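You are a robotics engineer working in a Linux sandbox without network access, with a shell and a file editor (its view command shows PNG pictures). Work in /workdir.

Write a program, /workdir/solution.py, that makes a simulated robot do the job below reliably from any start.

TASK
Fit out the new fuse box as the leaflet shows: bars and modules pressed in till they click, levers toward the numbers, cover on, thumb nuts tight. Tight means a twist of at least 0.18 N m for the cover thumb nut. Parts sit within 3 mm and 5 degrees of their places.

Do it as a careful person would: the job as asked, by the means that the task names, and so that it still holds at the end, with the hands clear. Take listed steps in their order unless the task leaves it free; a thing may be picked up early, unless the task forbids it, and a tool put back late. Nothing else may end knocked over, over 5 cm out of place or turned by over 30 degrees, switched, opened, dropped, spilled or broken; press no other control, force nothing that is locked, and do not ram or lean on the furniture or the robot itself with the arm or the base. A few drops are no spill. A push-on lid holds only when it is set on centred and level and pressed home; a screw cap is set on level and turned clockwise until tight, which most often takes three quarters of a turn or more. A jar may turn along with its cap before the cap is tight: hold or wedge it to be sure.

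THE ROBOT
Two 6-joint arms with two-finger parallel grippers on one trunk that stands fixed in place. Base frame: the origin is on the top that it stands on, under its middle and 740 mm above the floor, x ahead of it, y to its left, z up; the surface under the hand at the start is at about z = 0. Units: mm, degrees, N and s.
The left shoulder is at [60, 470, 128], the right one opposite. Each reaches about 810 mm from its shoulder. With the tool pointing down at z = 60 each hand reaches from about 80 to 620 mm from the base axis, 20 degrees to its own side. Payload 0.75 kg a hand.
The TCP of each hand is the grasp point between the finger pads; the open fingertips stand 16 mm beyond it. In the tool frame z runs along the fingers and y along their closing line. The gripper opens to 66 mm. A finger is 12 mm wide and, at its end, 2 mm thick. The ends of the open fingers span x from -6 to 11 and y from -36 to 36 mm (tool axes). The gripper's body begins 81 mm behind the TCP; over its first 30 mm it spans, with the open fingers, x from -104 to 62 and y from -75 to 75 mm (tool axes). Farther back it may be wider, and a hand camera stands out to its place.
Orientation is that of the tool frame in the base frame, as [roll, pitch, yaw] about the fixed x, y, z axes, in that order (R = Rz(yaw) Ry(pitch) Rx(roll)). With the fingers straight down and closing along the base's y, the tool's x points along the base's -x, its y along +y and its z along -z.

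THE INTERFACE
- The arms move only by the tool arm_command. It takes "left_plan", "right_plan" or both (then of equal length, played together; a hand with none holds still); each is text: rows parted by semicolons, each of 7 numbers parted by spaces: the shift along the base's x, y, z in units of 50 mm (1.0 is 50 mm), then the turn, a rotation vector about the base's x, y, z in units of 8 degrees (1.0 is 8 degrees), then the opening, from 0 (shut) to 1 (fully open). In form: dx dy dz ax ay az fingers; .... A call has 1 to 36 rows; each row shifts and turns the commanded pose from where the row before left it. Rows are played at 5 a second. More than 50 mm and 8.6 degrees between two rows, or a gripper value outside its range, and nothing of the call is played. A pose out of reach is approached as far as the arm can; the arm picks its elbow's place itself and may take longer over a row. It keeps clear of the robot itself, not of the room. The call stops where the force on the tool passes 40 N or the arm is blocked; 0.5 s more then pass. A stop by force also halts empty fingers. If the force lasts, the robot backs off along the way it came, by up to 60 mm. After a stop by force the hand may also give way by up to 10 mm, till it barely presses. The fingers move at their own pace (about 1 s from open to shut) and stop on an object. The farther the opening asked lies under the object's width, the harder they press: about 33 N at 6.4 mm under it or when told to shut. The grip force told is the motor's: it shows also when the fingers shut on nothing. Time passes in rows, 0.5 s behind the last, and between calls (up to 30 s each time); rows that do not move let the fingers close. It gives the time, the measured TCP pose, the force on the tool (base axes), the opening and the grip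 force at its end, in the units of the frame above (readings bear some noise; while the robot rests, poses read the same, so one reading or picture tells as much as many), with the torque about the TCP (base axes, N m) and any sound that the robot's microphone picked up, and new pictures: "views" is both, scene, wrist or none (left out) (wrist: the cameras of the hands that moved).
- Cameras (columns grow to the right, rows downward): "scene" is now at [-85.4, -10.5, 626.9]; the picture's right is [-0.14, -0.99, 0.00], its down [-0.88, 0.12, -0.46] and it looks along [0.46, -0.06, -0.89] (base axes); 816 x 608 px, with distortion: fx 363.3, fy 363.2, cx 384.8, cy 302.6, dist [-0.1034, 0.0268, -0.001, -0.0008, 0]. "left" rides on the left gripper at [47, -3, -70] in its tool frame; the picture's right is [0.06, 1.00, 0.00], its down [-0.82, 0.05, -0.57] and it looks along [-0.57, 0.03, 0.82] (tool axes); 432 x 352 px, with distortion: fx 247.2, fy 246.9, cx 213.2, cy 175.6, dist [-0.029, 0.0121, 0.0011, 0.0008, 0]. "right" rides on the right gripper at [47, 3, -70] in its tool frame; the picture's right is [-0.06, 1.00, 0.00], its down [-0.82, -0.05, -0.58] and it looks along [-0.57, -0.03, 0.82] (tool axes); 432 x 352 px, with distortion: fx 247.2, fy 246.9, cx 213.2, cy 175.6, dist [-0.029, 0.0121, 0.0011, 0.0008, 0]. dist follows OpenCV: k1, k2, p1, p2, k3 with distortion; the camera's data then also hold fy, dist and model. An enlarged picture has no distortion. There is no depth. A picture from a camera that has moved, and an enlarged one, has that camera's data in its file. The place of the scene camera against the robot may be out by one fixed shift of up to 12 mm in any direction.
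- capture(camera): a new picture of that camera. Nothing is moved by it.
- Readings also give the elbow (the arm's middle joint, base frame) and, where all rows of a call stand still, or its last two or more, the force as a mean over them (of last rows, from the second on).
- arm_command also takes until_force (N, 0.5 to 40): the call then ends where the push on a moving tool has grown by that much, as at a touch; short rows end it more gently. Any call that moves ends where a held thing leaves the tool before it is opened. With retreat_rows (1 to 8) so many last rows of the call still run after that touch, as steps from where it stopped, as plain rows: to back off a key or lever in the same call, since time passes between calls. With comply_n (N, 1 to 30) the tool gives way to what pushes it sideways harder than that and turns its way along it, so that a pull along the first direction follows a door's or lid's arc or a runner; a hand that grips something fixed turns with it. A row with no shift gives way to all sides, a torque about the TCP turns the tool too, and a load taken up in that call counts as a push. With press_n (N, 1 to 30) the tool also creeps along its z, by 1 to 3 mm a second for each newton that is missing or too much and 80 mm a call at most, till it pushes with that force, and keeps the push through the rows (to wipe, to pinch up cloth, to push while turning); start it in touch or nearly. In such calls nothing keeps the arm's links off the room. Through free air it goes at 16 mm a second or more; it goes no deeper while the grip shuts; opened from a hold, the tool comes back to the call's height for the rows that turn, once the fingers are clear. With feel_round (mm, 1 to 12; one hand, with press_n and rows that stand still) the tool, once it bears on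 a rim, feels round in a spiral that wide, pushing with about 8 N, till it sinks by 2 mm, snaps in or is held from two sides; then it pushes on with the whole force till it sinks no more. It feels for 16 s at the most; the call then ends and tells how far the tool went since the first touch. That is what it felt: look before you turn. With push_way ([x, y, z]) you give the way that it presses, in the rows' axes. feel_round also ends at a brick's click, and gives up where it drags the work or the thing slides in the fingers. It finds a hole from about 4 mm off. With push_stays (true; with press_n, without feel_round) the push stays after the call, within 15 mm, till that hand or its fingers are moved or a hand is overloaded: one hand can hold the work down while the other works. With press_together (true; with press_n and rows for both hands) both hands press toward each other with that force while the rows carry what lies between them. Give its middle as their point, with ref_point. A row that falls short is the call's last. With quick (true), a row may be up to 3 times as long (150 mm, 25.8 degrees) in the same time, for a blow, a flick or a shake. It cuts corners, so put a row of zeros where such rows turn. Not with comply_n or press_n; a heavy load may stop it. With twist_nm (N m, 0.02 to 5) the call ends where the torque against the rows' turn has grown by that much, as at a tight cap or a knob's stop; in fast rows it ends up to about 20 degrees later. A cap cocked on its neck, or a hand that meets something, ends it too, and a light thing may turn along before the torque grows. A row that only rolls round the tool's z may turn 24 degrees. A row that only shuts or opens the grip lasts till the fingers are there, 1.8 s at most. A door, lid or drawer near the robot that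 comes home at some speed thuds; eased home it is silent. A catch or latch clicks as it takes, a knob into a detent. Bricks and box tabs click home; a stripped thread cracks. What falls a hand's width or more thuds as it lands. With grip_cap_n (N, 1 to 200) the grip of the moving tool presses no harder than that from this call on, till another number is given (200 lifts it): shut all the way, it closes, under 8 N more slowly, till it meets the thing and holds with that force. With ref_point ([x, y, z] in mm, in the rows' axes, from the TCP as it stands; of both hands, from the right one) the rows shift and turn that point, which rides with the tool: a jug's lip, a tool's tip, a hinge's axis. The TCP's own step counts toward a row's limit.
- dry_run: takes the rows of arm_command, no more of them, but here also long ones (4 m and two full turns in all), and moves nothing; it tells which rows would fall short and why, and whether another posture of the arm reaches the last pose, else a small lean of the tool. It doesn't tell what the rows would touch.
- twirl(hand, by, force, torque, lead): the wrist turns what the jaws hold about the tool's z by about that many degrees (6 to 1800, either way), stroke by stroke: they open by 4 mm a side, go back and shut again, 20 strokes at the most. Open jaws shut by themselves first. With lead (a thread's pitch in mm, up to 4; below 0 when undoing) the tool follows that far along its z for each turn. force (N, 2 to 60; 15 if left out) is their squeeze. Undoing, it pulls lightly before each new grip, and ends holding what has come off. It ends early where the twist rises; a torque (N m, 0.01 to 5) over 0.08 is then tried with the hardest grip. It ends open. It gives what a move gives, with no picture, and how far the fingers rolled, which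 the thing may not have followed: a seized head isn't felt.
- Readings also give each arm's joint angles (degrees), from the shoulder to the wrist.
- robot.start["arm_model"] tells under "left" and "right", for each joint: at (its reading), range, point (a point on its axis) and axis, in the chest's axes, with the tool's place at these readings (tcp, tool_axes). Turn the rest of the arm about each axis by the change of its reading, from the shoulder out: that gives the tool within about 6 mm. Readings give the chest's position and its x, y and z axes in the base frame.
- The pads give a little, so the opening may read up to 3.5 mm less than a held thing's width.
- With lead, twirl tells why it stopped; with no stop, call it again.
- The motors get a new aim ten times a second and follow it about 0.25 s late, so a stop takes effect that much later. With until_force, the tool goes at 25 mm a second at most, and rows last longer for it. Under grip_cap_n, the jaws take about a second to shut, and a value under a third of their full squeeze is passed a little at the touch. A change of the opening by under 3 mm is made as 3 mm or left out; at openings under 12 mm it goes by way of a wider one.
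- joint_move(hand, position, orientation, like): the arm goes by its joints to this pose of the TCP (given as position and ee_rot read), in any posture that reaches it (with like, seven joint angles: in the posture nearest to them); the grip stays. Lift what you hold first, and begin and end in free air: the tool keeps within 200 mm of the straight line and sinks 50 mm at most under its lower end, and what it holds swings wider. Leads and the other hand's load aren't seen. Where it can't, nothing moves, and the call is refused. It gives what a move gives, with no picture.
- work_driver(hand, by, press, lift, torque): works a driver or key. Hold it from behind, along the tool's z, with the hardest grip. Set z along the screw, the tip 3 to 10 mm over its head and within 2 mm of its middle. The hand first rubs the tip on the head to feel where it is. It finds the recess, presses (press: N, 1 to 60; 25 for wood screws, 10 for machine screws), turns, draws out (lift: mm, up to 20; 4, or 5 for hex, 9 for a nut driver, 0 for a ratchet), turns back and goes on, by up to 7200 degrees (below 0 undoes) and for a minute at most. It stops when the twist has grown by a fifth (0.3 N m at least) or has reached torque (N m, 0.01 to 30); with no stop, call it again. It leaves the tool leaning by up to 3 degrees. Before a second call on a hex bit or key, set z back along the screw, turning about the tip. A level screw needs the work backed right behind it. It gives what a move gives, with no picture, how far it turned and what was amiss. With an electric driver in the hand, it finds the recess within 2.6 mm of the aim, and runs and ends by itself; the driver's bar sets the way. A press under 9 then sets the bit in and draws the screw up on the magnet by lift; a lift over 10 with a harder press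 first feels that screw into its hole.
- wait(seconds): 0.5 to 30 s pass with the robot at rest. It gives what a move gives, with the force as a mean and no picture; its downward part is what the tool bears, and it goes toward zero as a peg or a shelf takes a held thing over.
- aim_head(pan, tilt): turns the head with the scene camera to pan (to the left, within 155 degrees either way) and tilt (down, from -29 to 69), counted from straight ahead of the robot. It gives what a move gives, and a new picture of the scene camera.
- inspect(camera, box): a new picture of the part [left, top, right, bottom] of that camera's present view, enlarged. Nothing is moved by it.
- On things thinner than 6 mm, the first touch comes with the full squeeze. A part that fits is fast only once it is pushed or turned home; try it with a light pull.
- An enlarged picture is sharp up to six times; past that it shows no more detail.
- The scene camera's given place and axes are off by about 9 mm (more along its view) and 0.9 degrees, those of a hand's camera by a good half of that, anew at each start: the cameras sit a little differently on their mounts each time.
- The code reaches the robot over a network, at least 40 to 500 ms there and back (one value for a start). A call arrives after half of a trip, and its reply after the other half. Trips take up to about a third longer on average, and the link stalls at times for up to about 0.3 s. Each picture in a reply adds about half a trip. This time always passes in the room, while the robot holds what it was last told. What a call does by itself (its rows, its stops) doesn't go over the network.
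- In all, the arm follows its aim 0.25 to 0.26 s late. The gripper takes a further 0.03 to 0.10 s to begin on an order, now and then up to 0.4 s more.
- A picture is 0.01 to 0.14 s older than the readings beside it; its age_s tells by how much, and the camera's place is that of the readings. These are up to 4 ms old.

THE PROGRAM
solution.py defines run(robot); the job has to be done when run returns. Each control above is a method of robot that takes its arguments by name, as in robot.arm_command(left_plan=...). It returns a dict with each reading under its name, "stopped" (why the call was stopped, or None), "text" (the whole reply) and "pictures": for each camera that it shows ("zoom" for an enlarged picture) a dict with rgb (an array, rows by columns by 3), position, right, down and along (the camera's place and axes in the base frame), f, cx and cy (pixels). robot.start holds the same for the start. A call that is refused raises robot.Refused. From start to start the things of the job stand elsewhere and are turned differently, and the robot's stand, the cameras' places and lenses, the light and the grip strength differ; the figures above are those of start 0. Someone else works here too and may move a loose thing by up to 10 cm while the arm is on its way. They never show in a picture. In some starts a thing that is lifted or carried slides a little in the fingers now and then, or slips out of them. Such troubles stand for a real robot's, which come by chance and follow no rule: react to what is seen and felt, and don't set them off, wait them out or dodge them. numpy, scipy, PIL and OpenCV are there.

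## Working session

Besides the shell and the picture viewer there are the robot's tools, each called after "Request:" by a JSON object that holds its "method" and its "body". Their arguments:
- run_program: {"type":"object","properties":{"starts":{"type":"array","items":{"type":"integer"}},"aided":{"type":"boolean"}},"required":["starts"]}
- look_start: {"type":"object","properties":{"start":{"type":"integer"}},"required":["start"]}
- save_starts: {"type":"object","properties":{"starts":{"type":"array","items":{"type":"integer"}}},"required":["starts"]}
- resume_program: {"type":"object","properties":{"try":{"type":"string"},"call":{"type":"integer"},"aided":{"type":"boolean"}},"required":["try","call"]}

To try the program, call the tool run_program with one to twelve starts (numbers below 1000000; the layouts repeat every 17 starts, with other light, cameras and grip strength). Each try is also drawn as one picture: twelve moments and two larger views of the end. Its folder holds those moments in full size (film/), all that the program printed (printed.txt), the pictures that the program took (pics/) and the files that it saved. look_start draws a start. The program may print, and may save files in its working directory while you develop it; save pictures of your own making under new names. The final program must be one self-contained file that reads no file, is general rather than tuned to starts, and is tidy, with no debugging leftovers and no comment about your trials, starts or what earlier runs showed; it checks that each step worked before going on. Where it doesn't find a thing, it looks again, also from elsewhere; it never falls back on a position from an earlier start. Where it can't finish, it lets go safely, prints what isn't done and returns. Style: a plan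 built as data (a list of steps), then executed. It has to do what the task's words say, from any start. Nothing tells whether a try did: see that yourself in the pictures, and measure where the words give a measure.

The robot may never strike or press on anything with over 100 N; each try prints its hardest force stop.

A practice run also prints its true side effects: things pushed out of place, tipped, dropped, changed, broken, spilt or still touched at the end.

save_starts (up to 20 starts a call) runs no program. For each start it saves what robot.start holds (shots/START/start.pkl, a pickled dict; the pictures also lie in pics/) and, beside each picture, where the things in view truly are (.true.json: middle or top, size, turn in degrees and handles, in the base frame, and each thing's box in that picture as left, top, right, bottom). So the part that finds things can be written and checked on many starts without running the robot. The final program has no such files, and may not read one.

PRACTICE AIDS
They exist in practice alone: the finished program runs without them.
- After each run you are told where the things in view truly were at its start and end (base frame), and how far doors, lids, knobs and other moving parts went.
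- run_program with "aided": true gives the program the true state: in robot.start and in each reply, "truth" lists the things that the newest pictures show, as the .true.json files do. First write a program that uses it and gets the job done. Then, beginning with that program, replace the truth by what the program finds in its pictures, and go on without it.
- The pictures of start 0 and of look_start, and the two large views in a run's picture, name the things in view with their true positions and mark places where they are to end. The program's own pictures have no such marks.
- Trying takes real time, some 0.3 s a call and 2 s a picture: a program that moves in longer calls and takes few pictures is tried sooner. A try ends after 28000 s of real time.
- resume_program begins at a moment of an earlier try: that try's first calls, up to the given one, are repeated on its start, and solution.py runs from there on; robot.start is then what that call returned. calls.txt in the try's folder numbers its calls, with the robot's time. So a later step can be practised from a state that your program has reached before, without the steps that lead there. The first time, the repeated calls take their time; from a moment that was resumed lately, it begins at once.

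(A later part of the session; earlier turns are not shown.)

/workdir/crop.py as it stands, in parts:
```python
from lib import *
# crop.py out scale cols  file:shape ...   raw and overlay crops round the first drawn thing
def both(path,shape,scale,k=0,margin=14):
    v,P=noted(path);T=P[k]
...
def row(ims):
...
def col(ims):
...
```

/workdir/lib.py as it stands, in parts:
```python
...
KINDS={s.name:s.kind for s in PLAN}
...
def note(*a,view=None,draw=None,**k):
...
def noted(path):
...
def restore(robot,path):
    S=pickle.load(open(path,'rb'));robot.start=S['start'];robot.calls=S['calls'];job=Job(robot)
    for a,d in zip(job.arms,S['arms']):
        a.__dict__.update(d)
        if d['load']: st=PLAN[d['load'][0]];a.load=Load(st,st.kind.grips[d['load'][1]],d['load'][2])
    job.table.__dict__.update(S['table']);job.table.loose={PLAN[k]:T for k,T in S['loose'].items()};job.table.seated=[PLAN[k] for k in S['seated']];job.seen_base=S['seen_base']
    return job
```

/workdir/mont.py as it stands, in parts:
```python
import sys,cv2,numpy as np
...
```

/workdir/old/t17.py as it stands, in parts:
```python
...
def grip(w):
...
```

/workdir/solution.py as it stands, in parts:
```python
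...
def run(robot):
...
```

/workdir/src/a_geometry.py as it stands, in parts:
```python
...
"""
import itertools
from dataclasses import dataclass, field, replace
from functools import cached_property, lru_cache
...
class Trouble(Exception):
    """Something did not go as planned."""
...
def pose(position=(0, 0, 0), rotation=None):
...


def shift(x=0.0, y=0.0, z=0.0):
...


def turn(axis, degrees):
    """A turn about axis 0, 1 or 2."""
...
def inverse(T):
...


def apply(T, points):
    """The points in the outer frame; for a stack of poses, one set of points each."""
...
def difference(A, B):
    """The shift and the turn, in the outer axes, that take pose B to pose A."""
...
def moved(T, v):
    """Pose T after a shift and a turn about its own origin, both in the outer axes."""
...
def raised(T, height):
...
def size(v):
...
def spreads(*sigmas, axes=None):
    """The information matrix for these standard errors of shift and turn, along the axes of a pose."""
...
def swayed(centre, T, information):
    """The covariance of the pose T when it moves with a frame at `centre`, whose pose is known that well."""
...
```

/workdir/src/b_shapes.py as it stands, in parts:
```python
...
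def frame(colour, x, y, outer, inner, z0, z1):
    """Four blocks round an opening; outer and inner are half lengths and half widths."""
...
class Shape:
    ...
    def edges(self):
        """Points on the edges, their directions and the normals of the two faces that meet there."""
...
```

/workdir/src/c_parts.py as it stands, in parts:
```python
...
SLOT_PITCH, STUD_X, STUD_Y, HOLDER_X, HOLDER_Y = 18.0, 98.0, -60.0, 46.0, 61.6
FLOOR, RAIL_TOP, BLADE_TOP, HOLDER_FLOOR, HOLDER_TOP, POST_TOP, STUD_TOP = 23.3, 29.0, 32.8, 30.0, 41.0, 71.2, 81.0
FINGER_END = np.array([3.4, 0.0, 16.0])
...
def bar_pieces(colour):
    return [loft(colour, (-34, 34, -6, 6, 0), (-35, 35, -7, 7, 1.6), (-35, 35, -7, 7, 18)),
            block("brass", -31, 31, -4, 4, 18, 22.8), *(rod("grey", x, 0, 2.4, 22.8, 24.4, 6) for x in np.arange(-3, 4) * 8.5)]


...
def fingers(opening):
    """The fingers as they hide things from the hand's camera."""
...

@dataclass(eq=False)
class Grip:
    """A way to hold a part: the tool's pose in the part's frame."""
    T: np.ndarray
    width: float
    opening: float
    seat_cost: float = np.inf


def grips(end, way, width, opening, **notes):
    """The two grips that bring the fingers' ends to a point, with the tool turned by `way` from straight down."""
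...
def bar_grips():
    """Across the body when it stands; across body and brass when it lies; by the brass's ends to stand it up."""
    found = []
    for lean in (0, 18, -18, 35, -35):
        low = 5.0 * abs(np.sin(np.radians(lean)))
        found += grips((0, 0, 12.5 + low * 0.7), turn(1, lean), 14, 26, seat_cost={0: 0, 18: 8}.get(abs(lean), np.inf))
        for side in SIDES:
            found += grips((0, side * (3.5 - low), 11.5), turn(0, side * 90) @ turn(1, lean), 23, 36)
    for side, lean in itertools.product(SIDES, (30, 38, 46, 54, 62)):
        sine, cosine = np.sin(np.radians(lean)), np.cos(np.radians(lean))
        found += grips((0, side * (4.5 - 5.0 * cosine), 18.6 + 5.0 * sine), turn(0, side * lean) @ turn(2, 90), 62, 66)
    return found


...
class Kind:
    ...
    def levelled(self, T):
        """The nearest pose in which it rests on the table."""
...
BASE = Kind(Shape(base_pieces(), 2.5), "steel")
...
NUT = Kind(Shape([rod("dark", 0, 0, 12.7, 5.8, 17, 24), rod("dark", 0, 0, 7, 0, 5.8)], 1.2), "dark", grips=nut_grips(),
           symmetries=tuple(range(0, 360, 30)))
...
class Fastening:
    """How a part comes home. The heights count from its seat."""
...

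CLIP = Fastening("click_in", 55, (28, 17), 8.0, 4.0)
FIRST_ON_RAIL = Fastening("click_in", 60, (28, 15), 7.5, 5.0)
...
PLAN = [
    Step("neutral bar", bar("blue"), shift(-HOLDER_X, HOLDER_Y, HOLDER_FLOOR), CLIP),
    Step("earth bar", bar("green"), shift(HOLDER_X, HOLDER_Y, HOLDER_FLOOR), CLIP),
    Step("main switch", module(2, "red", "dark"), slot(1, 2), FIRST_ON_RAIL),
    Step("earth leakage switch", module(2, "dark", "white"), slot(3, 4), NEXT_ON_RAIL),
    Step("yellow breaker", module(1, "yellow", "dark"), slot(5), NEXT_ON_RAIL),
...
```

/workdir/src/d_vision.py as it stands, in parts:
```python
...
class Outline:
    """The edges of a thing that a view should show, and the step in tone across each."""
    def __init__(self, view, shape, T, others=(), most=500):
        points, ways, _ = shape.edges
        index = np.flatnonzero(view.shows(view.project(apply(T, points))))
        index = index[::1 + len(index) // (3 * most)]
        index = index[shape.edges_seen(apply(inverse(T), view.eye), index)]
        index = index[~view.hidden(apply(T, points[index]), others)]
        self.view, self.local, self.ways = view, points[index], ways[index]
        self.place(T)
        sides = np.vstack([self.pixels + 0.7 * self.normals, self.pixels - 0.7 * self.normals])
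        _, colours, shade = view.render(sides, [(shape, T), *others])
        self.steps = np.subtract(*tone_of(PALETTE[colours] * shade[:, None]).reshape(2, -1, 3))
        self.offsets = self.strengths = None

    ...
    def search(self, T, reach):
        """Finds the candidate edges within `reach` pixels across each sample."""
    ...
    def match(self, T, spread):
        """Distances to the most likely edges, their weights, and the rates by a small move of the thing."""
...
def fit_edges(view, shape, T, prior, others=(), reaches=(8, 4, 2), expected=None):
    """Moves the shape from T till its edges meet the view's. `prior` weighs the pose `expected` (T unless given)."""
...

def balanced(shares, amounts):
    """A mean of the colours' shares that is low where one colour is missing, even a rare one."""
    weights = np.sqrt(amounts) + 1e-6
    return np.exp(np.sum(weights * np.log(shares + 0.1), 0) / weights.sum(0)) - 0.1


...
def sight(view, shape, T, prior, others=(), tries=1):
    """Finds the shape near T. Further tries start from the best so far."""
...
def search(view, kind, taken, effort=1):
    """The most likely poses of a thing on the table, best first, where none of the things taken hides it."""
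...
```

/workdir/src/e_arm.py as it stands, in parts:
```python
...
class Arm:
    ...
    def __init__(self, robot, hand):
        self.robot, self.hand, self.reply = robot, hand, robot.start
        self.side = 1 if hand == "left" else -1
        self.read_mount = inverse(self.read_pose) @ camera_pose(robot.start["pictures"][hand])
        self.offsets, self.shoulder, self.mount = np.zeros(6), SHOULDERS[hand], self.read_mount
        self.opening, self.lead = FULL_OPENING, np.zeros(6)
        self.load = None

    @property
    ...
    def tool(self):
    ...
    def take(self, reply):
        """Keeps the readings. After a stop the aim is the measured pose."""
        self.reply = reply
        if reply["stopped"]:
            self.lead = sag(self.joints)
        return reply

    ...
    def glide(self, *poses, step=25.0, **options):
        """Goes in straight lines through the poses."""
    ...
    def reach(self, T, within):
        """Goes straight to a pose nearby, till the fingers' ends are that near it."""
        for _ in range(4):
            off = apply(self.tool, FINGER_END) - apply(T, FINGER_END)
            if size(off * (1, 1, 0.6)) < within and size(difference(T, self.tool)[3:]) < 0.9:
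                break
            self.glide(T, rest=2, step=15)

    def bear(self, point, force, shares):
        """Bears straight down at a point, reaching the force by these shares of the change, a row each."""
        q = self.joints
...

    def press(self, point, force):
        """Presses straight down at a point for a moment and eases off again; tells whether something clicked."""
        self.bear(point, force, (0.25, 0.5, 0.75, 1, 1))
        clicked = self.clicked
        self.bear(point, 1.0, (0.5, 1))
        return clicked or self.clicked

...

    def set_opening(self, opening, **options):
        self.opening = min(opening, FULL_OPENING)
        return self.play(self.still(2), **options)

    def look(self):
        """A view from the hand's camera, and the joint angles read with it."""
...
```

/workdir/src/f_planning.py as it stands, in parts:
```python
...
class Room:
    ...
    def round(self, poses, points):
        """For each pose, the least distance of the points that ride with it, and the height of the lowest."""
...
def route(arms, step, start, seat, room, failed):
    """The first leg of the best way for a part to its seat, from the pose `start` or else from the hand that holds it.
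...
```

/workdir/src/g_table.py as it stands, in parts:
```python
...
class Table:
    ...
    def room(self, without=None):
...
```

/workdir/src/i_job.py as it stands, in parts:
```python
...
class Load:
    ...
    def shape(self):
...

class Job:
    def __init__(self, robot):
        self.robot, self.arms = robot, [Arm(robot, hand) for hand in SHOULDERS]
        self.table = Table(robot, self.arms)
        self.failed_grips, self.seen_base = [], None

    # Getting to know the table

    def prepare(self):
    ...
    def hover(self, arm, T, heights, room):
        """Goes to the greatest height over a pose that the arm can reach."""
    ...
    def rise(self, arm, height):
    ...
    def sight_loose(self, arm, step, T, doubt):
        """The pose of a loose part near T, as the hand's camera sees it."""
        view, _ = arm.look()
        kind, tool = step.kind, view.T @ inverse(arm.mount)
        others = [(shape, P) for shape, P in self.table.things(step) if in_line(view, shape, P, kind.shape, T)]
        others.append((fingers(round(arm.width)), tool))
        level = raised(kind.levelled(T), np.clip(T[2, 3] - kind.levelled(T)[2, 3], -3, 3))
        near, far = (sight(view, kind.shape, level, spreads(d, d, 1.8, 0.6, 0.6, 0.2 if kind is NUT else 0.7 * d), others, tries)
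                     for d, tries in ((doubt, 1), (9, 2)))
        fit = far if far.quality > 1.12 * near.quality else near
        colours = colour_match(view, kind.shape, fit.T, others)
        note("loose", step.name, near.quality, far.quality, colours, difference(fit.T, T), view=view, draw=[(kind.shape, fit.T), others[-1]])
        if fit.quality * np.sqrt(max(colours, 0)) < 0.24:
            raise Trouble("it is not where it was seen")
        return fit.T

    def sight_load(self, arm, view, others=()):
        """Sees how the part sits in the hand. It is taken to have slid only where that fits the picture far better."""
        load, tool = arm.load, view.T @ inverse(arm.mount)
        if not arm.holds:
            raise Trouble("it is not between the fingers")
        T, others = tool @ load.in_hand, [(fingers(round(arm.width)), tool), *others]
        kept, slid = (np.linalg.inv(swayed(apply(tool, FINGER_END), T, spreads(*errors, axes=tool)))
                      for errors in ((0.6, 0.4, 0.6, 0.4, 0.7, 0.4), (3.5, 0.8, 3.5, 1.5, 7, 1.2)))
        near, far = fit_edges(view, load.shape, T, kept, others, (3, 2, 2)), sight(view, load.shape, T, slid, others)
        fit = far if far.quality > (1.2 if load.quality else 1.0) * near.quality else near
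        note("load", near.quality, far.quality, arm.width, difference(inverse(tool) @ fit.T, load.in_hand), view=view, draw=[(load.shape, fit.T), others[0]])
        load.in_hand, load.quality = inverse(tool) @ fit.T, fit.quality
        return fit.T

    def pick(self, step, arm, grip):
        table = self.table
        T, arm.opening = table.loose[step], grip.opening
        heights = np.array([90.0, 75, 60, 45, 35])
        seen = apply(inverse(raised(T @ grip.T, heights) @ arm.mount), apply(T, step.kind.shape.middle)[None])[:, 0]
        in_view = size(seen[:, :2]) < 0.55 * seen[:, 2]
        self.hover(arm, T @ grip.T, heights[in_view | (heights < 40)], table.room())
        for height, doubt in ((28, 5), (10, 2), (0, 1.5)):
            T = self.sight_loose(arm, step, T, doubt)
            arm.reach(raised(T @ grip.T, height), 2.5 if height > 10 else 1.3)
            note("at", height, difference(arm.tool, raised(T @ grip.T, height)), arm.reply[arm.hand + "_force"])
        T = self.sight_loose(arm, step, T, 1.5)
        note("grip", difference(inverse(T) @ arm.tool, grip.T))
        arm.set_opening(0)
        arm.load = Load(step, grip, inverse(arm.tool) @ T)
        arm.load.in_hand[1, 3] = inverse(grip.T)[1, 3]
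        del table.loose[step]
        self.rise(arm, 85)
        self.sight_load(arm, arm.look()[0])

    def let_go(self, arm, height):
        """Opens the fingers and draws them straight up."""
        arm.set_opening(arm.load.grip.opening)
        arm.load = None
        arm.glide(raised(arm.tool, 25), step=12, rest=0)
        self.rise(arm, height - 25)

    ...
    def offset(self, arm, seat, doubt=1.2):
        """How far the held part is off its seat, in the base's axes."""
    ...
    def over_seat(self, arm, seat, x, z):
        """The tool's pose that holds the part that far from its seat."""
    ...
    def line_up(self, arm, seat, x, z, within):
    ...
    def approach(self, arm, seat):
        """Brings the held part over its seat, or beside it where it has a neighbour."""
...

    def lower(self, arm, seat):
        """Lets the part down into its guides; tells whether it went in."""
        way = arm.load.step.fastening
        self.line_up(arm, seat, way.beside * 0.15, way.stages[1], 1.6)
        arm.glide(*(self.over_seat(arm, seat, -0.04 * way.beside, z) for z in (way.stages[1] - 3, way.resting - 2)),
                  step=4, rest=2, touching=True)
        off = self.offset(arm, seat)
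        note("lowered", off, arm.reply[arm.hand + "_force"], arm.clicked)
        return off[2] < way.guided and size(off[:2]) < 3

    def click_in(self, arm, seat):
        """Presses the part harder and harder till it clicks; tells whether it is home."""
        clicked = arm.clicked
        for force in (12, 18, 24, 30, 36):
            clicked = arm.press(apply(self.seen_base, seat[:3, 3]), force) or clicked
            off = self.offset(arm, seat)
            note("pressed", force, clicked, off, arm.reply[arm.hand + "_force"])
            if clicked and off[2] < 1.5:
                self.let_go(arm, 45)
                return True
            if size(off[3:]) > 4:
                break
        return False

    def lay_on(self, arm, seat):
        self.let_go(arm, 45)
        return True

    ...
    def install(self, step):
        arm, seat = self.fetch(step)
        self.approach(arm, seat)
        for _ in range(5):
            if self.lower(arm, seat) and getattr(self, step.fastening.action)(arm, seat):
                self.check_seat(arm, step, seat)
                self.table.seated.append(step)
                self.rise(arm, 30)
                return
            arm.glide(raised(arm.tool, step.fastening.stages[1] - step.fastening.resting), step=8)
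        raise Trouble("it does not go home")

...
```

View /workdir/view/m.png

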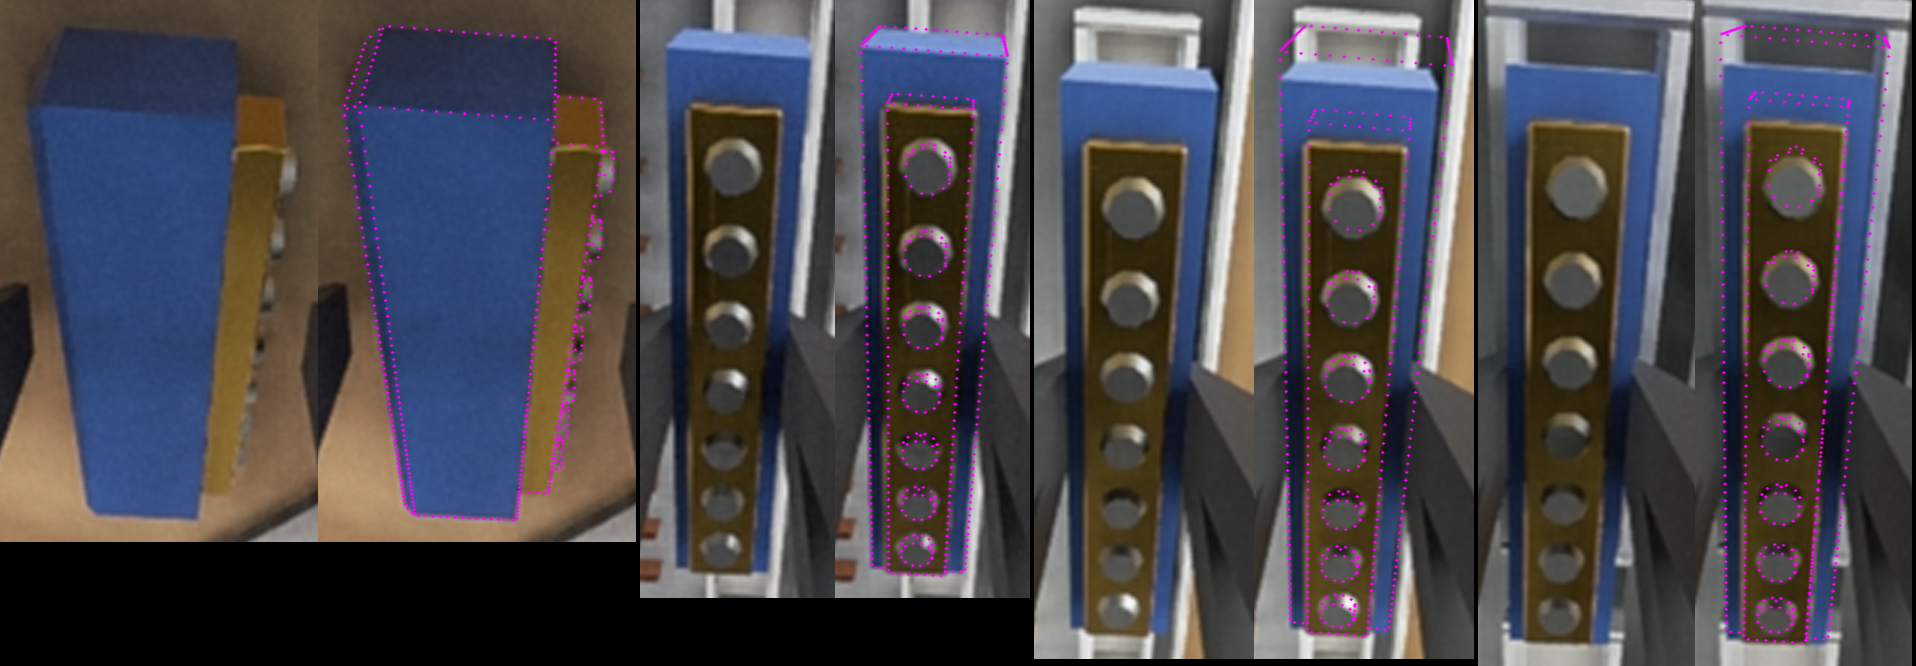

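```bash
cd /workdir
python3 - <<'EOF'
def sub(path,a,b,count=1):
    s=open(path).read()
    assert a in s,(path,a)
    open(path,'w').write(s.replace(a,b,count))
p='src/c_parts.py'
sub(p,"23.3, 29.0, 32.8, 30.0, 41.0, 71.2, 81.0","23.3, 29.0, 32.8, 35.5, 41.0, 71.2, 81.0")
sub(p,'rod("grey", x, 0, 2.4, 22.8, 24.4, 6)','rod("grey", x, 0, 2.8, 22.8, 23.5, 9)')
p='src/d_vision.py'
sub(p,"self.view, self.local, self.ways = view, points[index], ways[index]","self.view, self.index, self.local, self.ways = view, index, points[index], ways[index]")
sub(p,'''def balanced(''','''def as_seen(view, shape, T, others):
    """The shape with only those edges that a view shows well, each just where it shows it."""
    outline, twin = Outline(view, shape, T, others, 2000), copy.copy(shape)
    if len(outline.local):
        outline.search(T, 2)
        distance, weight, rate = outline.match(T, 1.5)
        points = outline.local + (rate[:, :3] * (distance / size(rate[:, :3]) ** 2)[:, None]) @ T[:3, :3]
        if np.sum(weight > 0.35) > 40:
            twin.edges = tuple(values[weight > 0.35] for values in (points, outline.ways, shape.edges[2][outline.index]))
    return twin


def balanced(''')
sub('src/a_geometry.py',"import itertools\n","import copy\nimport itertools\n")
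EOF
cat > w1.py <<'EOF'
from crop import *
import re
sh=KINDS['neutral bar'].shape
rng=np.random.default_rng(1)
for s in (17,19,22,48):
    L=[l.split() for l in open(f'runs/025_start{s}/log.txt')]
    k=next(i for i,l in enumerate(L) if l[3]=='hover');ref=int(L[k-3][0]);later=[int(l[0]) for l in L[k-2:] if l[3]=='load'][:7]
    v,P=noted(f'runs/025_start{s}/n{ref:04d}.pkl');T,tool=P;fg=fingers(13)
    pr=lambda tool,T,e: np.linalg.inv(swayed(apply(tool,FINGER_END),T,spreads(*e,axes=tool)))
    fit=fit_edges(v,sh,T,pr(tool,T,(0.6,0.4,0.6,0.4,0.7,0.4)),[(fg,tool)],(3,2,2));ih=inverse(tool)@fit.T
    tw=as_seen(v,sh,fit.T,[(fg,tool)]);print(s,'ref',round(fit.quality,2),difference(fit.T,T),len(tw.edges[0]))
    for n in later:
        v,P=noted(f'runs/025_start{s}/n{n:04d}.pkl');tool=P[1];B=noted(f'runs/025_start{s}/n{n+1:04d}.pkl')[1][0];oth=[(fg,tool),(BASE.shape,B)];T=tool@ih
        out=[]
        for S in (sh,tw):
            near=fit_edges(v,S,T,pr(tool,T,(0.6,0.4,0.6,0.4,0.7,0.4)),oth,(3,2,2))
            T2=tool@pose(FINGER_END)@shift(rng.normal(0,2),0,rng.normal(0,2))@turn(1,rng.normal(0,4))@pose(-FINGER_END)@ih
            n2=fit_edges(v,S,T2,pr(tool,T2,(0.6,0.4,0.6,0.4,0.7,0.4)),oth,(3,2,2))
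            far=sight(v,S,T2,pr(tool,T2,(3.5,0.5,3.5,0.6,7,0.6)),oth,2)
            out.append('near %.2f %s wrong %.2f far %.2f %s'%(near.quality,np.round(difference(inverse(tool)@near.T,ih)[[0,2,4]],1),n2.quality,far.quality,np.round(difference(inverse(tool)@far.T,ih)[[0,2,4]],1)))
        print('  ',n,' | '.join(out))
EOF
time python3 w1.py
```

```text
17 ref 0.62 [-0.06 -0.06  0.17 -0.08  0.66  0.08] 410
   88 near 0.63 [0.2 0.  0.3] wrong 0.62 far 0.63 [ 0.3 -0.   0.3] | near 0.65 [ 0.2 -0.1  0.3] wrong 0.42 far 0.65 [ 0.3 -0.2  0.4]
   91 near 0.59 [0.2 0.1 0.3] wrong 0.59 far 0.59 [0.2 0.1 0.3] | near 0.58 [0.1 0.  0.1] wrong 0.58 far 0.59 [-0.1  0.2 -0.2]
   94 near 0.63 [ 0.3 -0.   0.4] wrong 0.62 far 0.63 [0.3 0.  0.4] | near 0.64 [ 0.3 -0.2  0.4] wrong 0.65 far 0.65 [ 0.3 -0.2  0.4]
   97 near 0.63 [ 1.1 -0.9  1.4] wrong 0.35 far 0.65 [ 1.8 -1.6  2.4] | near 0.55 [ 0.3 -0.2  0.4] wrong 0.57 far 0.60 [ 1.9 -1.7  2.5]
   100 near 0.62 [ 1.2 -1.   1.7] wrong 0.49 far 0.67 [ 2.  -1.8  2.9] | near 0.56 [ 0.3 -0.1  0.6] wrong 0.56 far 0.61 [ 2.  -1.7  2.9]
   103 near 0.60 [ 0.8 -0.3  2.2] wrong 0.34 far 0.67 [ 2.8 -2.4  4.7] | near 0.57 [0.4 0.  1.7] wrong 0.22 far 0.61 [ 2.9 -2.4  5. ]
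   106 near 0.59 [ 0.6 -0.1  2.3] wrong 0.37 far 0.68 [ 3.  -2.6  5.2] | near 0.58 [0.3 0.1 2. ] wrong 0.45 far 0.62 [ 2.4 -1.9  4.6]
19 ref 0.6 [ 0.02 -0.05  0.03 -0.55 -0.1  -0.05] 394
   103 near 0.56 [ 0.2 -0.2  0.3] wrong 0.55 far 0.53 [ 3.3 -3.3  3.8] | near 0.68 [ 0.1 -0.1  0.2] wrong 0.67 far 0.64 [-0.3  0.3 -0.4]
   106 near 0.55 [ 0.5 -0.4  0.6] wrong 0.55 far 0.52 [-0.3  0.3 -0.4] | near 0.68 [ 0.3 -0.3  0.4] wrong 0.67 far 0.66 [ 0.1 -0.1  0.2]
   109 near 0.58 [ 0.1 -0.   0.1] wrong 0.56 far 0.53 [-2.   1.  -3.3] | near 0.73 [ 0.1 -0.1  0.2] wrong 0.72 far 0.72 [ 0.3 -0.2  0.4]
   112 near 0.56 [ 0.5 -0.4  0.6] wrong 0.53 far 0.50 [-2.   1.1 -3.4] | near 0.68 [ 0.3 -0.2  0.4] wrong 0.60 far 0.63 [-0.6  0.6 -0.8]
   115 near 0.59 [ 0.8 -1.1  0.2] wrong 0.31 far 0.60 [ 0.9 -1.2  0.4] | near 0.71 [ 0.7 -1.   0.1] wrong 0.69 far 0.68 [ 1.8 -2.   1.5]
   118 near 0.55 [ 0.3 -0.6 -0.4] wrong 0.44 far 0.54 [-1.8  0.8 -3.8] | near 0.67 [ 0.2 -0.5 -0.6] wrong 0.38 far 0.67 [ 0.2 -0.5 -0.5]
   121 near 0.61 [ 0.8 -1.1  0.6] wrong 0.61 far 0.59 [ 2.  -2.2  1.8] | near 0.72 [ 0.8 -1.   0.5] wrong 0.52 far 0.72 [ 0.9 -1.2  0.7]
22 ref 0.68 [ 0.03 -0.03 -0.01 -0.26 -0.17 -0.  ] 434
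   134 near 0.57 [ 0.  -0.1 -0.1] wrong 0.30 far 0.58 [-0.  -0.1 -0.1] | near 0.68 [-0.1 -0.1 -0.2] wrong 0.68 far 0.69 [-0.1 -0.  -0.2]
   137 near 0.54 [ 0.3 -0.4  0.2] wrong 0.45 far 0.50 [ 4.1 -4.3  4. ] | near 0.62 [-0.  -0.1 -0.1] wrong 0.31 far 0.63 [-0.1 -0.  -0.2]
   140 near 0.59 [ 0.2 -0.4  0.2] wrong 0.51 far 0.60 [ 0.3 -0.4  0.2] | near 0.71 [ 0.1 -0.2  0.1] wrong 0.69 far 0.71 [ 0.2 -0.3  0.2]
   143 near 0.55 [ 0.3 -0.5  0.1] wrong 0.52 far 0.55 [ 1.  -1.2  1. ] | near 0.65 [-0.1 -0.1 -0.2] wrong 0.40 far 0.65 [-0.  -0.1 -0.2]
   146 near 0.55 [ 0.4 -0.6  0.9] wrong 0.28 far 0.56 [ 2.3 -2.5  2.9] | near 0.63 [-0.  -0.1  0.4] wrong 0.63 far 0.62 [ 1.1 -1.2  1.8]
   149 near 0.56 [ 0.6 -0.8  1. ] wrong 0.53 far 0.56 [ 1.6 -1.8  2.2] | near 0.63 [-0.1 -0.   0.3] wrong 0.61 far 0.62 [ 1.1 -1.2  1.7]
   152 near 0.55 [ 0.7 -0.8  1. ] wrong 0.31 far 0.55 [ 1.6 -1.9  2.2] | near 0.62 [-0.2  0.1  0.1] wrong 0.30 far 0.62 [ 0.3 -0.5  0.8]
48 ref 0.62 [ 0.1   0.02  0.01 -0.14 -0.75 -0.  ] 383
   88 near 0.59 [-0.1  0.1 -0.1] wrong 0.60 far 0.59 [-0.1  0.1 -0.1] | near 0.69 [-0.1  0.   0. ] wrong 0.67 far 0.69 [-0.1 -0.   0. ]
   91 near 0.54 [-0.1  0.  -0.1] wrong 0.54 far 0.55 [-0.1  0.  -0.1] | near 0.64 [ 0.  -0.   0.2] wrong 0.54 far 0.64 [0.  0.  0.2]
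   94 near 0.54 [ 0.2 -0.2  0.3] wrong 0.46 far 0.53 [ 0.2 -0.2  0.4] | near 0.63 [ 0.1 -0.1  0.2] wrong 0.19 far 0.63 [ 0.1 -0.1  0.2]
   97 near 0.56 [ 0.1 -0.1  0.2] wrong 0.55 far 0.56 [ 0.1 -0.1  0.2] | near 0.65 [ 0.1 -0.1  0.3] wrong 0.50 far 0.66 [ 0.1 -0.1  0.3]
   100 near 0.57 [-0.1 -0.1 -0.2] wrong 0.37 far 0.57 [-0.1 -0.1 -0.2] | near 0.66 [-0.1 -0.  -0.1] wrong 0.36 far 0.64 [ 0.2 -0.2  0.3]
   103 near 0.53 [ 0.3 -0.4  0.4] wrong 0.36 far 0.54 [ 0.3 -0.4  0.6] | near 0.63 [ 0.2 -0.3  0.3] wrong 0.63 far 0.63 [ 0.2 -0.3  0.4]
   106 near 0.54 [ 0.3 -0.4  0.5] wrong 0.48 far 0.54 [ 0.5 -0.5  0.8] | near 0.61 [ 0.2 -0.2  0.3] wrong 0.18 far 0.61 [ 0.5 -0.5  0.8]
real	0m8.505s
user	0m8.309s
sys	0m0.102s
```

```bash
cd /workdir; python3 - <<'EOF'
def sub(path,a,b,count=1):
    s=open(path).read()
    assert a in s,(path,a)
    open(path,'w').write(s.replace(a,b,count))
def between(path,a,b,new):
    s=open(path).read();i=s.index(a);j=s.index(b,i);open(path,'w').write(s[:i]+new+s[j:])
p='src/c_parts.py'
sub(p,'''    """A way to hold a part: the tool's pose in the part's frame."""''','''    """A way to hold a part: the tool's pose in the part's frame. The fingers come down `beside` off it along its z."""''')
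sub(p,"    seat_cost: float = np.inf\n","    seat_cost: float = np.inf\n    beside: float = 0.0\n")
sub(p,"18.6 + 5.0 * sine), turn(0, side * lean) @ turn(2, 90), 62, 66)","18.0 + 5.0 * sine), turn(0, side * lean) @ turn(2, 90), 62, 66,\n                       beside=4.5)")
sub(p,'Fastening("click_in", 55, (28, 17), 8.0, 4.0)','Fastening("click_in", 50, (24, 12), 4.0, 3.0)')
p='src/e_arm.py'
between(p,"    def press(","    def set_opening",'''    def press(self, point, force):
        """Presses straight down at a point for a moment and eases off again."""
        self.bear(point, force, (0.25, 0.5, 0.75, 1, 1))
        self.bear(point, 1.0, (0.5, 1))

''')
sub(p,'''        self.reply = reply
''','''        self.reply = reply
        self.clicked |= any(line.startswith("heard") and ("snap" in line or "click" in line) for line in reply["text"].splitlines())
''')
sub(p,"        self.load = None\n","        self.load, self.clicked = None, False\n")
sub(p,'''        """Keeps the readings. After''','''        """Keeps the readings and minds any click. After''')
sub(p,'''            if size(off * (1, 1, 0.6)) < within and size(difference(T, self.tool)[3:]) < 0.9:
                break
            self.glide(T, rest=2, step=15)
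''','''            if size(off * (1, 1, 0.6)) < within and size(difference(T, self.tool)[3:]) < 0.9:
                break
            self.glide(T, rest=2, step=15)
            if size(difference(T, self.tool)[:3]) > 4 and self.reply[self.hand + "_force"][2] > 9:
                raise Trouble("something is in the fingers' way")
''')
p='src/i_job.py'
between(p,"@dataclass\nclass Load:","class Job:",'''@dataclass
class Load:
    """A part in a hand, its pose in the tool's frame, and its shape as the hand's camera sees it."""
    step: Step
    grip: Grip
    in_hand: np.ndarray
    shape: Shape


''')
between(p,"        level = raised(kind.levelled(T)","        colours = colour_match",'''        level = moved(T, 0.6 * difference(kind.levelled(T), T))
        near, far = (sight(view, kind.shape, level, spreads(d, d, 0.8, 0.35, 0.35, 0.2 if kind is NUT else 0.7 * d), others, tries)
                     for d, tries in ((doubt, 1), (9, 2)))
        fit = far if far.quality > 1.12 * near.quality else near
''')
between(p,"    def sight_load(","    def let_go(",'''    def sight_load(self, arm, view, others=()):
        """Sees how the part sits in the hand. It is taken to have slid only where that fits the picture better."""
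        load, tool = arm.load, view.T @ inverse(arm.mount)
        if not arm.holds:
            raise Trouble("it is not between the fingers")
        T, others = tool @ load.in_hand, [(fingers(round(arm.width)), tool), *others]
        kept, slid = (np.linalg.inv(swayed(apply(tool, FINGER_END), T, spreads(*errors, axes=tool)))
                      for errors in ((0.6, 0.5, 0.6, 0.4, 0.7, 0.4), (3.5, 0.6, 3.5, 0.8, 7, 0.8)))
        near, far = fit_edges(view, load.shape, T, kept, others, (3, 2, 2)), sight(view, load.shape, T, slid, others, 2)
        fit = far if far.quality > 1.15 * near.quality else near
        note("load", near.quality, far.quality, arm.width, difference(inverse(tool) @ fit.T, load.in_hand), view=view, draw=[(load.shape, fit.T), others[0]])
        if size(difference(fit.T, T)) > 0.7:
            T, load.in_hand = fit.T, inverse(tool) @ fit.T
        return T

    def pick(self, step, arm, grip):
        table, shape = self.table, step.kind.shape
        T, arm.opening = table.loose[step], grip.opening
        heights = np.array([90.0, 75, 60, 45, 35])
        seen = apply(inverse(raised(T @ grip.T, heights) @ arm.mount), apply(T, shape.middle)[None])[:, 0]
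        self.hover(arm, T @ grip.T, heights[(size(seen[:, :2]) < 0.55 * seen[:, 2]) | (heights < 40)], table.room())
        for height, doubt in ((28, 5), (10, 2), (0, 1.5)):
            T = self.sight_loose(arm, step, T, doubt)
            arm.reach(raised(T @ shift(z=grip.beside) @ grip.T, height), 2.5 if height > 10 else 1.3)
            note("at", height, difference(arm.tool, raised(T @ shift(z=grip.beside) @ grip.T, height)), arm.reply[arm.hand + "_force"])
        if grip.beside:
            arm.glide(T @ shift(z=-1.2) @ grip.T, step=2, rest=2)
        T = self.sight_loose(arm, step, T, 1.5)
        off = difference(inverse(arm.tool) @ T, inverse(grip.T))
        note("grip", off)
        if size(off[:3]) > 4.5:
            raise Trouble("the fingers are not at it")
        arm.set_opening(0)
        arm.load = Load(step, grip, moved(inverse(grip.T), off * (1, 0, 1, 0, 1, 0)), shape)
        del table.loose[step]
        view, _ = arm.look()
        T = self.sight_load(arm, view)
        arm.load.shape = as_seen(view, shape, T, [(fingers(round(arm.width)), T @ inverse(arm.load.in_hand))])
        self.rise(arm, 85)
        self.sight_load(arm, arm.look()[0])

''')
between(p,"    def lower(","    def lay_on(",'''    def lower(self, arm, seat):
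        """Lets the part down into its guides; tells whether it has found them."""
        way = arm.load.step.fastening
        self.line_up(arm, seat, way.beside * 0.15, way.stages[1], 1.6)
        arm.glide(*(self.over_seat(arm, seat, -0.04 * way.beside, z) for z in (way.stages[1] - 3, way.resting - 2)),
                  step=4, rest=2, touching=True)
        off = self.offset(arm, seat)
        note("lowered", off, arm.reply[arm.hand + "_force"], arm.clicked)
        return arm.clicked or (off[2] < way.guided + 3 * (np.abs(off[:2]).max() < 1.0) and size(off[:2]) < 3.5)

    def click_in(self, arm, seat):
        """Presses the part harder and harder till it clicks; tells whether it is home."""
        height = np.inf
        for force in (10, 14, 18, 22, 27, 32, 36):
            arm.press(apply(self.seen_base, seat[:3, 3]), force)
            off = self.offset(arm, seat)
            note("pressed", force, arm.clicked, off, arm.reply[arm.hand + "_force"])
            if arm.clicked and (off[2] < 1.2 or off[2] > height - 0.3):
                break
            if not arm.clicked and (size(off[3:]) > 5 or (force > 20 and off[2] > arm.load.step.fastening.guided)):
                return False
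            height = off[2]
        if arm.clicked or off[2] < 1.2:
            self.let_go(arm, 45)
        return arm.load is None

''')
sub(p,"        self.approach(arm, seat)\n","        self.approach(arm, seat)\n        arm.clicked = False\n")
sub('lib.py',"a.load=Load(st,st.kind.grips[d['load'][1]],d['load'][2])","a.load=Load(st,st.kind.grips[d['load'][1]],d['load'][2],st.kind.shape)")
EOF
cat > p1.py <<'EOF'
from lib import *
import cProfile,pstats
class R: pass
r=R();r.Refused=Exception;job=restore(r,'runs/025_start19/state_prep.pkl');t=job.table
def go():
    for st in PLAN:
        t0=time.time();room=t.room(st);t1=time.time()
        try: leg=route(job.arms,st,t.loose[st],t.base@st.seat,room,[]);print(st.name,leg.arm.hand,st.kind.grips.index(leg.grip),round(leg.cost,1),leg.final,round(t1-t0,1),round(time.time()-t1,1))
        except Trouble as e: print(st.name,e)
cProfile.run('go()','/tmp/p');pstats.Stats('/tmp/p').sort_stats('tottime').print_stats(8)
EOF
python3 p1.py | cut -c1-150
```

```text
neutral bar left 38 31.4 False 0.3 0.8
earth bar left 14 28.8 False 0.2 0.6
main switch right 18 27.6 False 0.2 0.6
earth leakage switch right 22 26.6 False 0.2 0.5
yellow breaker right 1 1.4 True 0.2 0.0
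blue breaker right 1 1.1 True 0.2 0.0
orange breaker right 1 1.4 True 0.2 0.0
green breaker right 1 0.9 True 0.2 0.0
purple breaker right 1 1.2 True 0.2 0.0
blank module right 15 15.9 False 0.2 0.5
cover left 0 1.8 True 0.2 0.1
first thumb nut left 30 1.8 True 0.2 0.2
second thumb nut right 37 14.3 False 0.2 1.3
Tue Dec 29 15:57:15 2026    /tmp/p

         902863 function calls in 7.727 seconds

   Ordered by: internal time
   List reduced from 173 to 8 due to restriction <8>

   ncalls  tottime  percall  cumtime  percall filename:lineno(function)
      702    1.803    0.003    1.803    0.003 {distanceTransform}
       13    0.996    0.077    2.881    0.222 /workdir/src/f_planning.py:35(__init__)
     3516    0.960    0.000    2.960    0.001 /workdir/src/f_planning.py:43(round)
     5846    0.671    0.000    0.684    0.000 /workdir/src/a_geometry.py:54(apply)
     5832    0.637    0.000    1.149    0.000 /workdir/src/f_planning.py:14(cells_of)
       13    0.401    0.031    0.497    0.038 /workdir/src/b_shapes.py:82(cloud)
     4456    0.237    0.000    0.553    0.000 /workdir/src/a_geometry.py:132(joints_for)
```

Request:
{"method": "run_program", "body": {"starts": [17,19,22,48], "aided": true}}

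```text
start 17: the program crashed; ended at 991 s after 859 calls; force stops 3, the hardest at 47 N; side effects: unit blank is still touched; picture: runs/026_start17/film.png
truly, at the start (base frame, mm): fuse box base middle [234.0, -80.0, 42.0], turned -91.0 degrees; fuse box cover middle [150.0, 215.0, 31.0], turned -86.0 degrees; neutral terminal bar middle [395.0, -48.0, 7.0], turned 124.0 degrees; earth terminal bar middle [473.0, 334.0, 7.0], turned 86.0 degrees; main switch middle [304.0, -294.0, 18.0], turned 148.0 degrees; earth leakage switch middle [391.0, -489.0, 18.0], turned 101.0 degrees; circuit breaker middle [97.0, -312.0, 37.0], turned -114.0 degrees; circuit breaker middle [200.0, -252.0, 37.0], turned -87.0 degrees; circuit breaker middle [236.0, -506.0, 37.0], turned -88.0 degrees; circuit breaker middle [197.0, -334.0, 37.0], turned -69.0 degrees; circuit breaker middle [297.0, -389.0, 37.0], turned -91.0 degrees; blank module middle [450.0, -374.0, 9.0], turned 148.0 degrees; cover thumb nut middle [350.0, 102.0, 9.0], turned 132.0 degrees; cover thumb nut middle [393.0, -138.0, 9.0], turned 147.0 degrees; fuse box leaflet middle [539.0, -55.0, 133.0], turned -90.0 degrees; line cleat middle [320.0, 375.0, 13.0], turned -84.0 degrees
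truly, at the end (base frame, mm): fuse box base middle [234.0, -80.0, 42.0], turned -91.0 degrees; fuse box cover middle [150.0, 215.0, 31.0], turned -86.0 degrees; neutral terminal bar middle [296.0, -34.0, 48.0], turned 89.0 degrees; earth terminal bar middle [295.0, -126.0, 48.0], turned -91.0 degrees; main switch middle [235.0, -5.0, 62.0], turned -90.0 degrees; earth leakage switch middle [234.0, -41.0, 62.0], turned -90.0 degrees; circuit breaker middle [234.0, -68.0, 62.0], turned -90.0 degrees; circuit breaker middle [234.0, -85.0, 62.0], turned -90.0 degrees; circuit breaker middle [233.0, -103.0, 62.0], turned -90.0 degrees; circuit breaker middle [233.0, -121.0, 62.0], turned -90.0 degrees; circuit breaker middle [233.0, -178.0, 46.0], turned -90.0 degrees; blank module middle [234.0, -151.0, 153.0], turned -91.0 degrees; cover thumb nut middle [350.0, 102.0, 9.0], turned 132.0 degrees; cover thumb nut middle [393.0, -138.0, 9.0], turned 147.0 degrees; fuse box leaflet middle [539.0, -55.0, 133.0], turned -90.0 degrees; wing nut middle [390.0, 520.0, 11.0], turned -70.0 degrees
Traceback (most recent call last):
  File "solution.py", line 6, in run
    job.carry_out(st);save(job,str(k))
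    ~~~~~~~~~~~~~^^^^
  File "/workdir/src/i_job.py", line 314, in carry_out
    raise reason
  File "/workdir/src/i_job.py", line 310, in carry_out
    return self.install(step)
           ~~~~~~~~~~~~^^^^^^
  File "/workdir/src/i_job.py", line 283, in install
    self.approach(arm, seat)
    ~~~~~~~~~~~~~^^^^^^^^^^^
  File "/workdir/src/i_job.py", line 224, in approach
    off = self.offset(arm, seat, 3)
  File "/workdir/src/i_job.py", line 204, in offset
    self.sight_base(arm, view, doubt, [(arm.load.shape, part)])
    ~~~~~~~~~~~~~~~^^^^^^^^^^^^^^^^^^^^^^^^^^^^^^^^^^^^^^^^^^^^
  File "/workdir/src/i_job.py", line 197, in sight_base
    raise Trouble("the base is not where it was seen")
lib.Trouble: the base is not where it was seen

start 19: the program ran to its end; ended at 1570 s after 840 calls; force stops 0; side effects: none; picture: runs/026_start19/film.png
truly, at the start (base frame, mm): fuse box base middle [246.0, -49.0, 42.0], turned -83.0 degrees; fuse box cover middle [236.0, 257.0, 31.0], turned 37.0 degrees; neutral terminal bar middle [472.0, 241.0, 7.0], turned -132.0 degrees; earth terminal bar middle [496.0, 314.0, 7.0], turned -5.0 degrees; main switch middle [455.0, -331.0, 18.0], turned -174.0 degrees; earth leakage switch middle [167.0, -260.0, 18.0], turned -3.0 degrees; circuit breaker middle [318.0, -323.0, 37.0], turned -113.0 degrees; circuit breaker middle [305.0, -234.0, 37.0], turned -96.0 degrees; circuit breaker middle [261.0, -467.0, 37.0], turned -75.0 degrees; circuit breaker middle [265.0, -275.0, 37.0], turned -90.0 degrees; circuit breaker middle [222.0, -405.0, 37.0], turned -79.0 degrees; blank module middle [380.0, -451.0, 9.0], turned 31.0 degrees; cover thumb nut middle [431.0, 91.0, 9.0], turned -120.0 degrees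; cover thumb nut middle [395.0, 13.0, 9.0], turned 178.0 degrees; fuse box leaflet middle [578.0, -19.0, 133.0], turned -90.0 degrees; line cleat middle [370.0, 425.0, 13.0], turned -84.0 degrees
truly, at the end (base frame, mm): fuse box base middle [246.0, -49.0, 42.0], turned -83.0 degrees; fuse box cover middle [246.0, -50.0, 62.0], turned -83.0 degrees; earth terminal bar middle [313.0, -87.0, 48.0], turned -83.0 degrees; main switch middle [237.0, 22.0, 61.0], turned -83.0 degrees; earth leakage switch middle [242.0, -14.0, 61.0], turned -82.0 degrees; circuit breaker middle [245.0, -41.0, 61.0], turned -83.0 degrees; circuit breaker middle [247.0, -59.0, 61.0], turned -82.0 degrees; circuit breaker middle [250.0, -76.0, 61.0], turned -83.0 degrees; circuit breaker middle [252.0, -94.0, 62.0], turned -83.0 degrees; circuit breaker middle [254.0, -112.0, 61.0], turned -83.0 degrees; blank module middle [257.0, -130.0, 58.0], turned -83.0 degrees; cover thumb nut middle [199.0, -154.0, 83.0], turned -169.0 degrees; cover thumb nut middle [174.0, 40.0, 84.0], turned -44.0 degrees; wing nut middle [380.0, 525.0, 11.0], turned -98.0 degrees; wing nut middle [440.0, 570.0, 11.0], turned -70.0 degrees; wing nut middle [440.0, 495.0, 11.0], turned -86.0 degrees

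start 22: the program crashed; ended at 1249 s after 1122 calls; force stops 0; side effects: none; picture: runs/026_start22/film.png
truly, at the start (base frame, mm): fuse box base middle [204.0, 68.0, 42.0], turned -174.0 degrees; fuse box cover middle [330.0, 384.0, 31.0], turned -172.0 degrees; neutral terminal bar middle [419.0, 49.0, 7.0], turned 162.0 degrees; earth terminal bar middle [543.0, 399.0, 7.0], turned -128.0 degrees; main switch middle [416.0, -50.0, 37.0], turned -103.0 degrees; earth leakage switch middle [314.0, -401.0, 18.0], turned -19.0 degrees; circuit breaker middle [151.0, -123.0, 37.0], turned -84.0 degrees; circuit breaker middle [284.0, -82.0, 37.0], turned -113.0 degrees; circuit breaker middle [187.0, -225.0, 37.0], turned -95.0 degrees; circuit breaker middle [298.0, -165.0, 37.0], turned -53.0 degrees; circuit breaker middle [177.0, -300.0, 37.0], turned -60.0 degrees; blank module middle [436.0, -286.0, 9.0], turned -143.0 degrees; cover thumb nut middle [337.0, -238.0, 9.0], turned 15.0 degrees; cover thumb nut middle [389.0, 239.0, 9.0], turned 123.0 degrees; fuse box leaflet middle [594.0, 100.0, 133.0], turned -89.0 degrees; line cleat middle [370.0, 525.0, 13.0], turned -84.0 degrees
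truly, at the end (base frame, mm): fuse box base middle [203.0, 70.0, 42.0], turned -173.0 degrees; fuse box cover middle [204.0, 71.0, 62.0], turned -173.0 degrees; neutral terminal bar middle [256.0, 15.0, 48.0], turned 7.0 degrees; main switch middle [274.0, 79.0, 61.0], turned -173.0 degrees; earth leakage switch middle [239.0, 75.0, 62.0], turned -173.0 degrees; circuit breaker middle [212.0, 71.0, 61.0], turned -173.0 degrees; circuit breaker middle [194.0, 69.0, 62.0], turned -173.0 degrees; circuit breaker middle [177.0, 67.0, 61.0], turned -173.0 degrees; circuit breaker middle [159.0, 65.0, 62.0], turned -174.0 degrees; circuit breaker middle [141.0, 64.0, 62.0], turned -174.0 degrees; blank module middle [123.0, 61.0, 57.0], turned -173.0 degrees; cover thumb nut middle [294.0, 141.0, 84.0], turned 34.0 degrees; cover thumb nut middle [253.0, 116.0, 87.0], turned -94.0 degrees; gearbox leaflet middle [509.0, -675.0, 133.0], turned -90.0 degrees; gearbox thumb nut middle [270.0, -652.0, 53.0], turned -90.0 degrees; gearbox cover middle [230.0, -651.0, 53.0], turned -90.0 degrees
Traceback (most recent call last):
  File "solution.py", line 6, in run
    job.carry_out(st);save(job,str(k))
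    ~~~~~~~~~~~~~^^^^
  File "/workdir/src/i_job.py", line 314, in carry_out
    raise reason
  File "/workdir/src/i_job.py", line 310, in carry_out
    return self.install(step)
           ~~~~~~~~~~~~^^^^^^
  File "/workdir/src/i_job.py", line 282, in install
    arm, seat = self.fetch(step)
                ~~~~~~~~~~^^^^^^
  File "/workdir/src/i_job.py", line 174, in fetch
    raise Trouble("it is not found")
lib.Trouble: it is not found

start 48: the program crashed; ended at 470 s after 418 calls; force stops 0; side effects: none; picture: runs/026_start48/film.png
truly, at the start (base frame, mm): fuse box base middle [263.0, -30.0, 42.0], turned -88.0 degrees; fuse box cover middle [225.0, 258.0, 31.0], turned -84.0 degrees; neutral terminal bar middle [399.0, 320.0, 7.0], turned 138.0 degrees; earth terminal bar middle [405.0, 167.0, 7.0], turned 98.0 degrees; main switch middle [515.0, -284.0, 18.0], turned 0.0 degrees; earth leakage switch middle [399.0, -468.0, 18.0], turned 1.0 degrees; circuit breaker middle [164.0, -336.0, 37.0], turned -74.0 degrees; circuit breaker middle [214.0, -209.0, 37.0], turned -69.0 degrees; circuit breaker middle [244.0, -435.0, 37.0], turned -68.0 degrees; circuit breaker middle [289.0, -325.0, 37.0], turned -108.0 degrees; circuit breaker middle [266.0, -375.0, 37.0], turned -90.0 degrees; blank module middle [422.0, -308.0, 9.0], turned -175.0 degrees; cover thumb nut middle [439.0, 4.0, 9.0], turned 30.0 degrees; cover thumb nut middle [365.0, 246.0, 9.0], turned 90.0 degrees; fuse box leaflet middle [589.0, -5.0, 133.0], turned -90.0 degrees; stripped gear middle [220.0, -560.0, 10.0], turned -90.0 degrees
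truly, at the end (base frame, mm): fuse box base middle [263.0, -30.0, 42.0], turned -88.0 degrees; fuse box cover middle [225.0, 258.0, 31.0], turned -84.0 degrees; neutral terminal bar middle [323.0, 18.0, 48.0], turned 92.0 degrees; earth terminal bar middle [326.0, -74.0, 48.0], turned -88.0 degrees; main switch middle [515.0, -284.0, 18.0], turned 0.0 degrees; earth leakage switch middle [399.0, -468.0, 18.0], turned 1.0 degrees; circuit breaker middle [164.0, -336.0, 37.0], turned -74.0 degrees; circuit breaker middle [214.0, -209.0, 37.0], turned -69.0 degrees; circuit breaker middle [244.0, -435.0, 37.0], turned -68.0 degrees; circuit breaker middle [289.0, -325.0, 37.0], turned -108.0 degrees; circuit breaker middle [266.0, -375.0, 37.0], turned -90.0 degrees; blank module middle [422.0, -308.0, 9.0], turned -175.0 degrees; cover thumb nut middle [439.0, 4.0, 9.0], turned 30.0 degrees; cover thumb nut middle [365.0, 246.0, 9.0], turned 90.0 degrees; wing nut middle [380.0, 525.0, 11.0], turned -98.0 degrees; wing nut middle [440.0, 570.0, 11.0], turned -70.0 degrees
Traceback (most recent call last):
  File "solution.py", line 6, in run
    job.carry_out(st);save(job,str(k))
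    ~~~~~~~~~~~~~^^^^
  File "/workdir/src/i_job.py", line 314, in carry_out
    raise reason
  File "/workdir/src/i_job.py", line 310, in carry_out
    return self.install(step)
           ~~~~~~~~~~~~^^^^^^
  File "/workdir/src/i_job.py", line 282, in install
    arm, seat = self.fetch(step)
                ~~~~~~~~~~^^^^^^
  File "/workdir/src/i_job.py", line 175, in fetch
    leg = route(self.arms, step, table.loose.get(step), table.base @ step.seat, table.room(step), self.failed_grips)
  File "/workdir/src/f_planning.py", line 168, in route
    raise Trouble("no grip brings it toward its seat")
lib.Trouble: no grip brings it toward its seat
```

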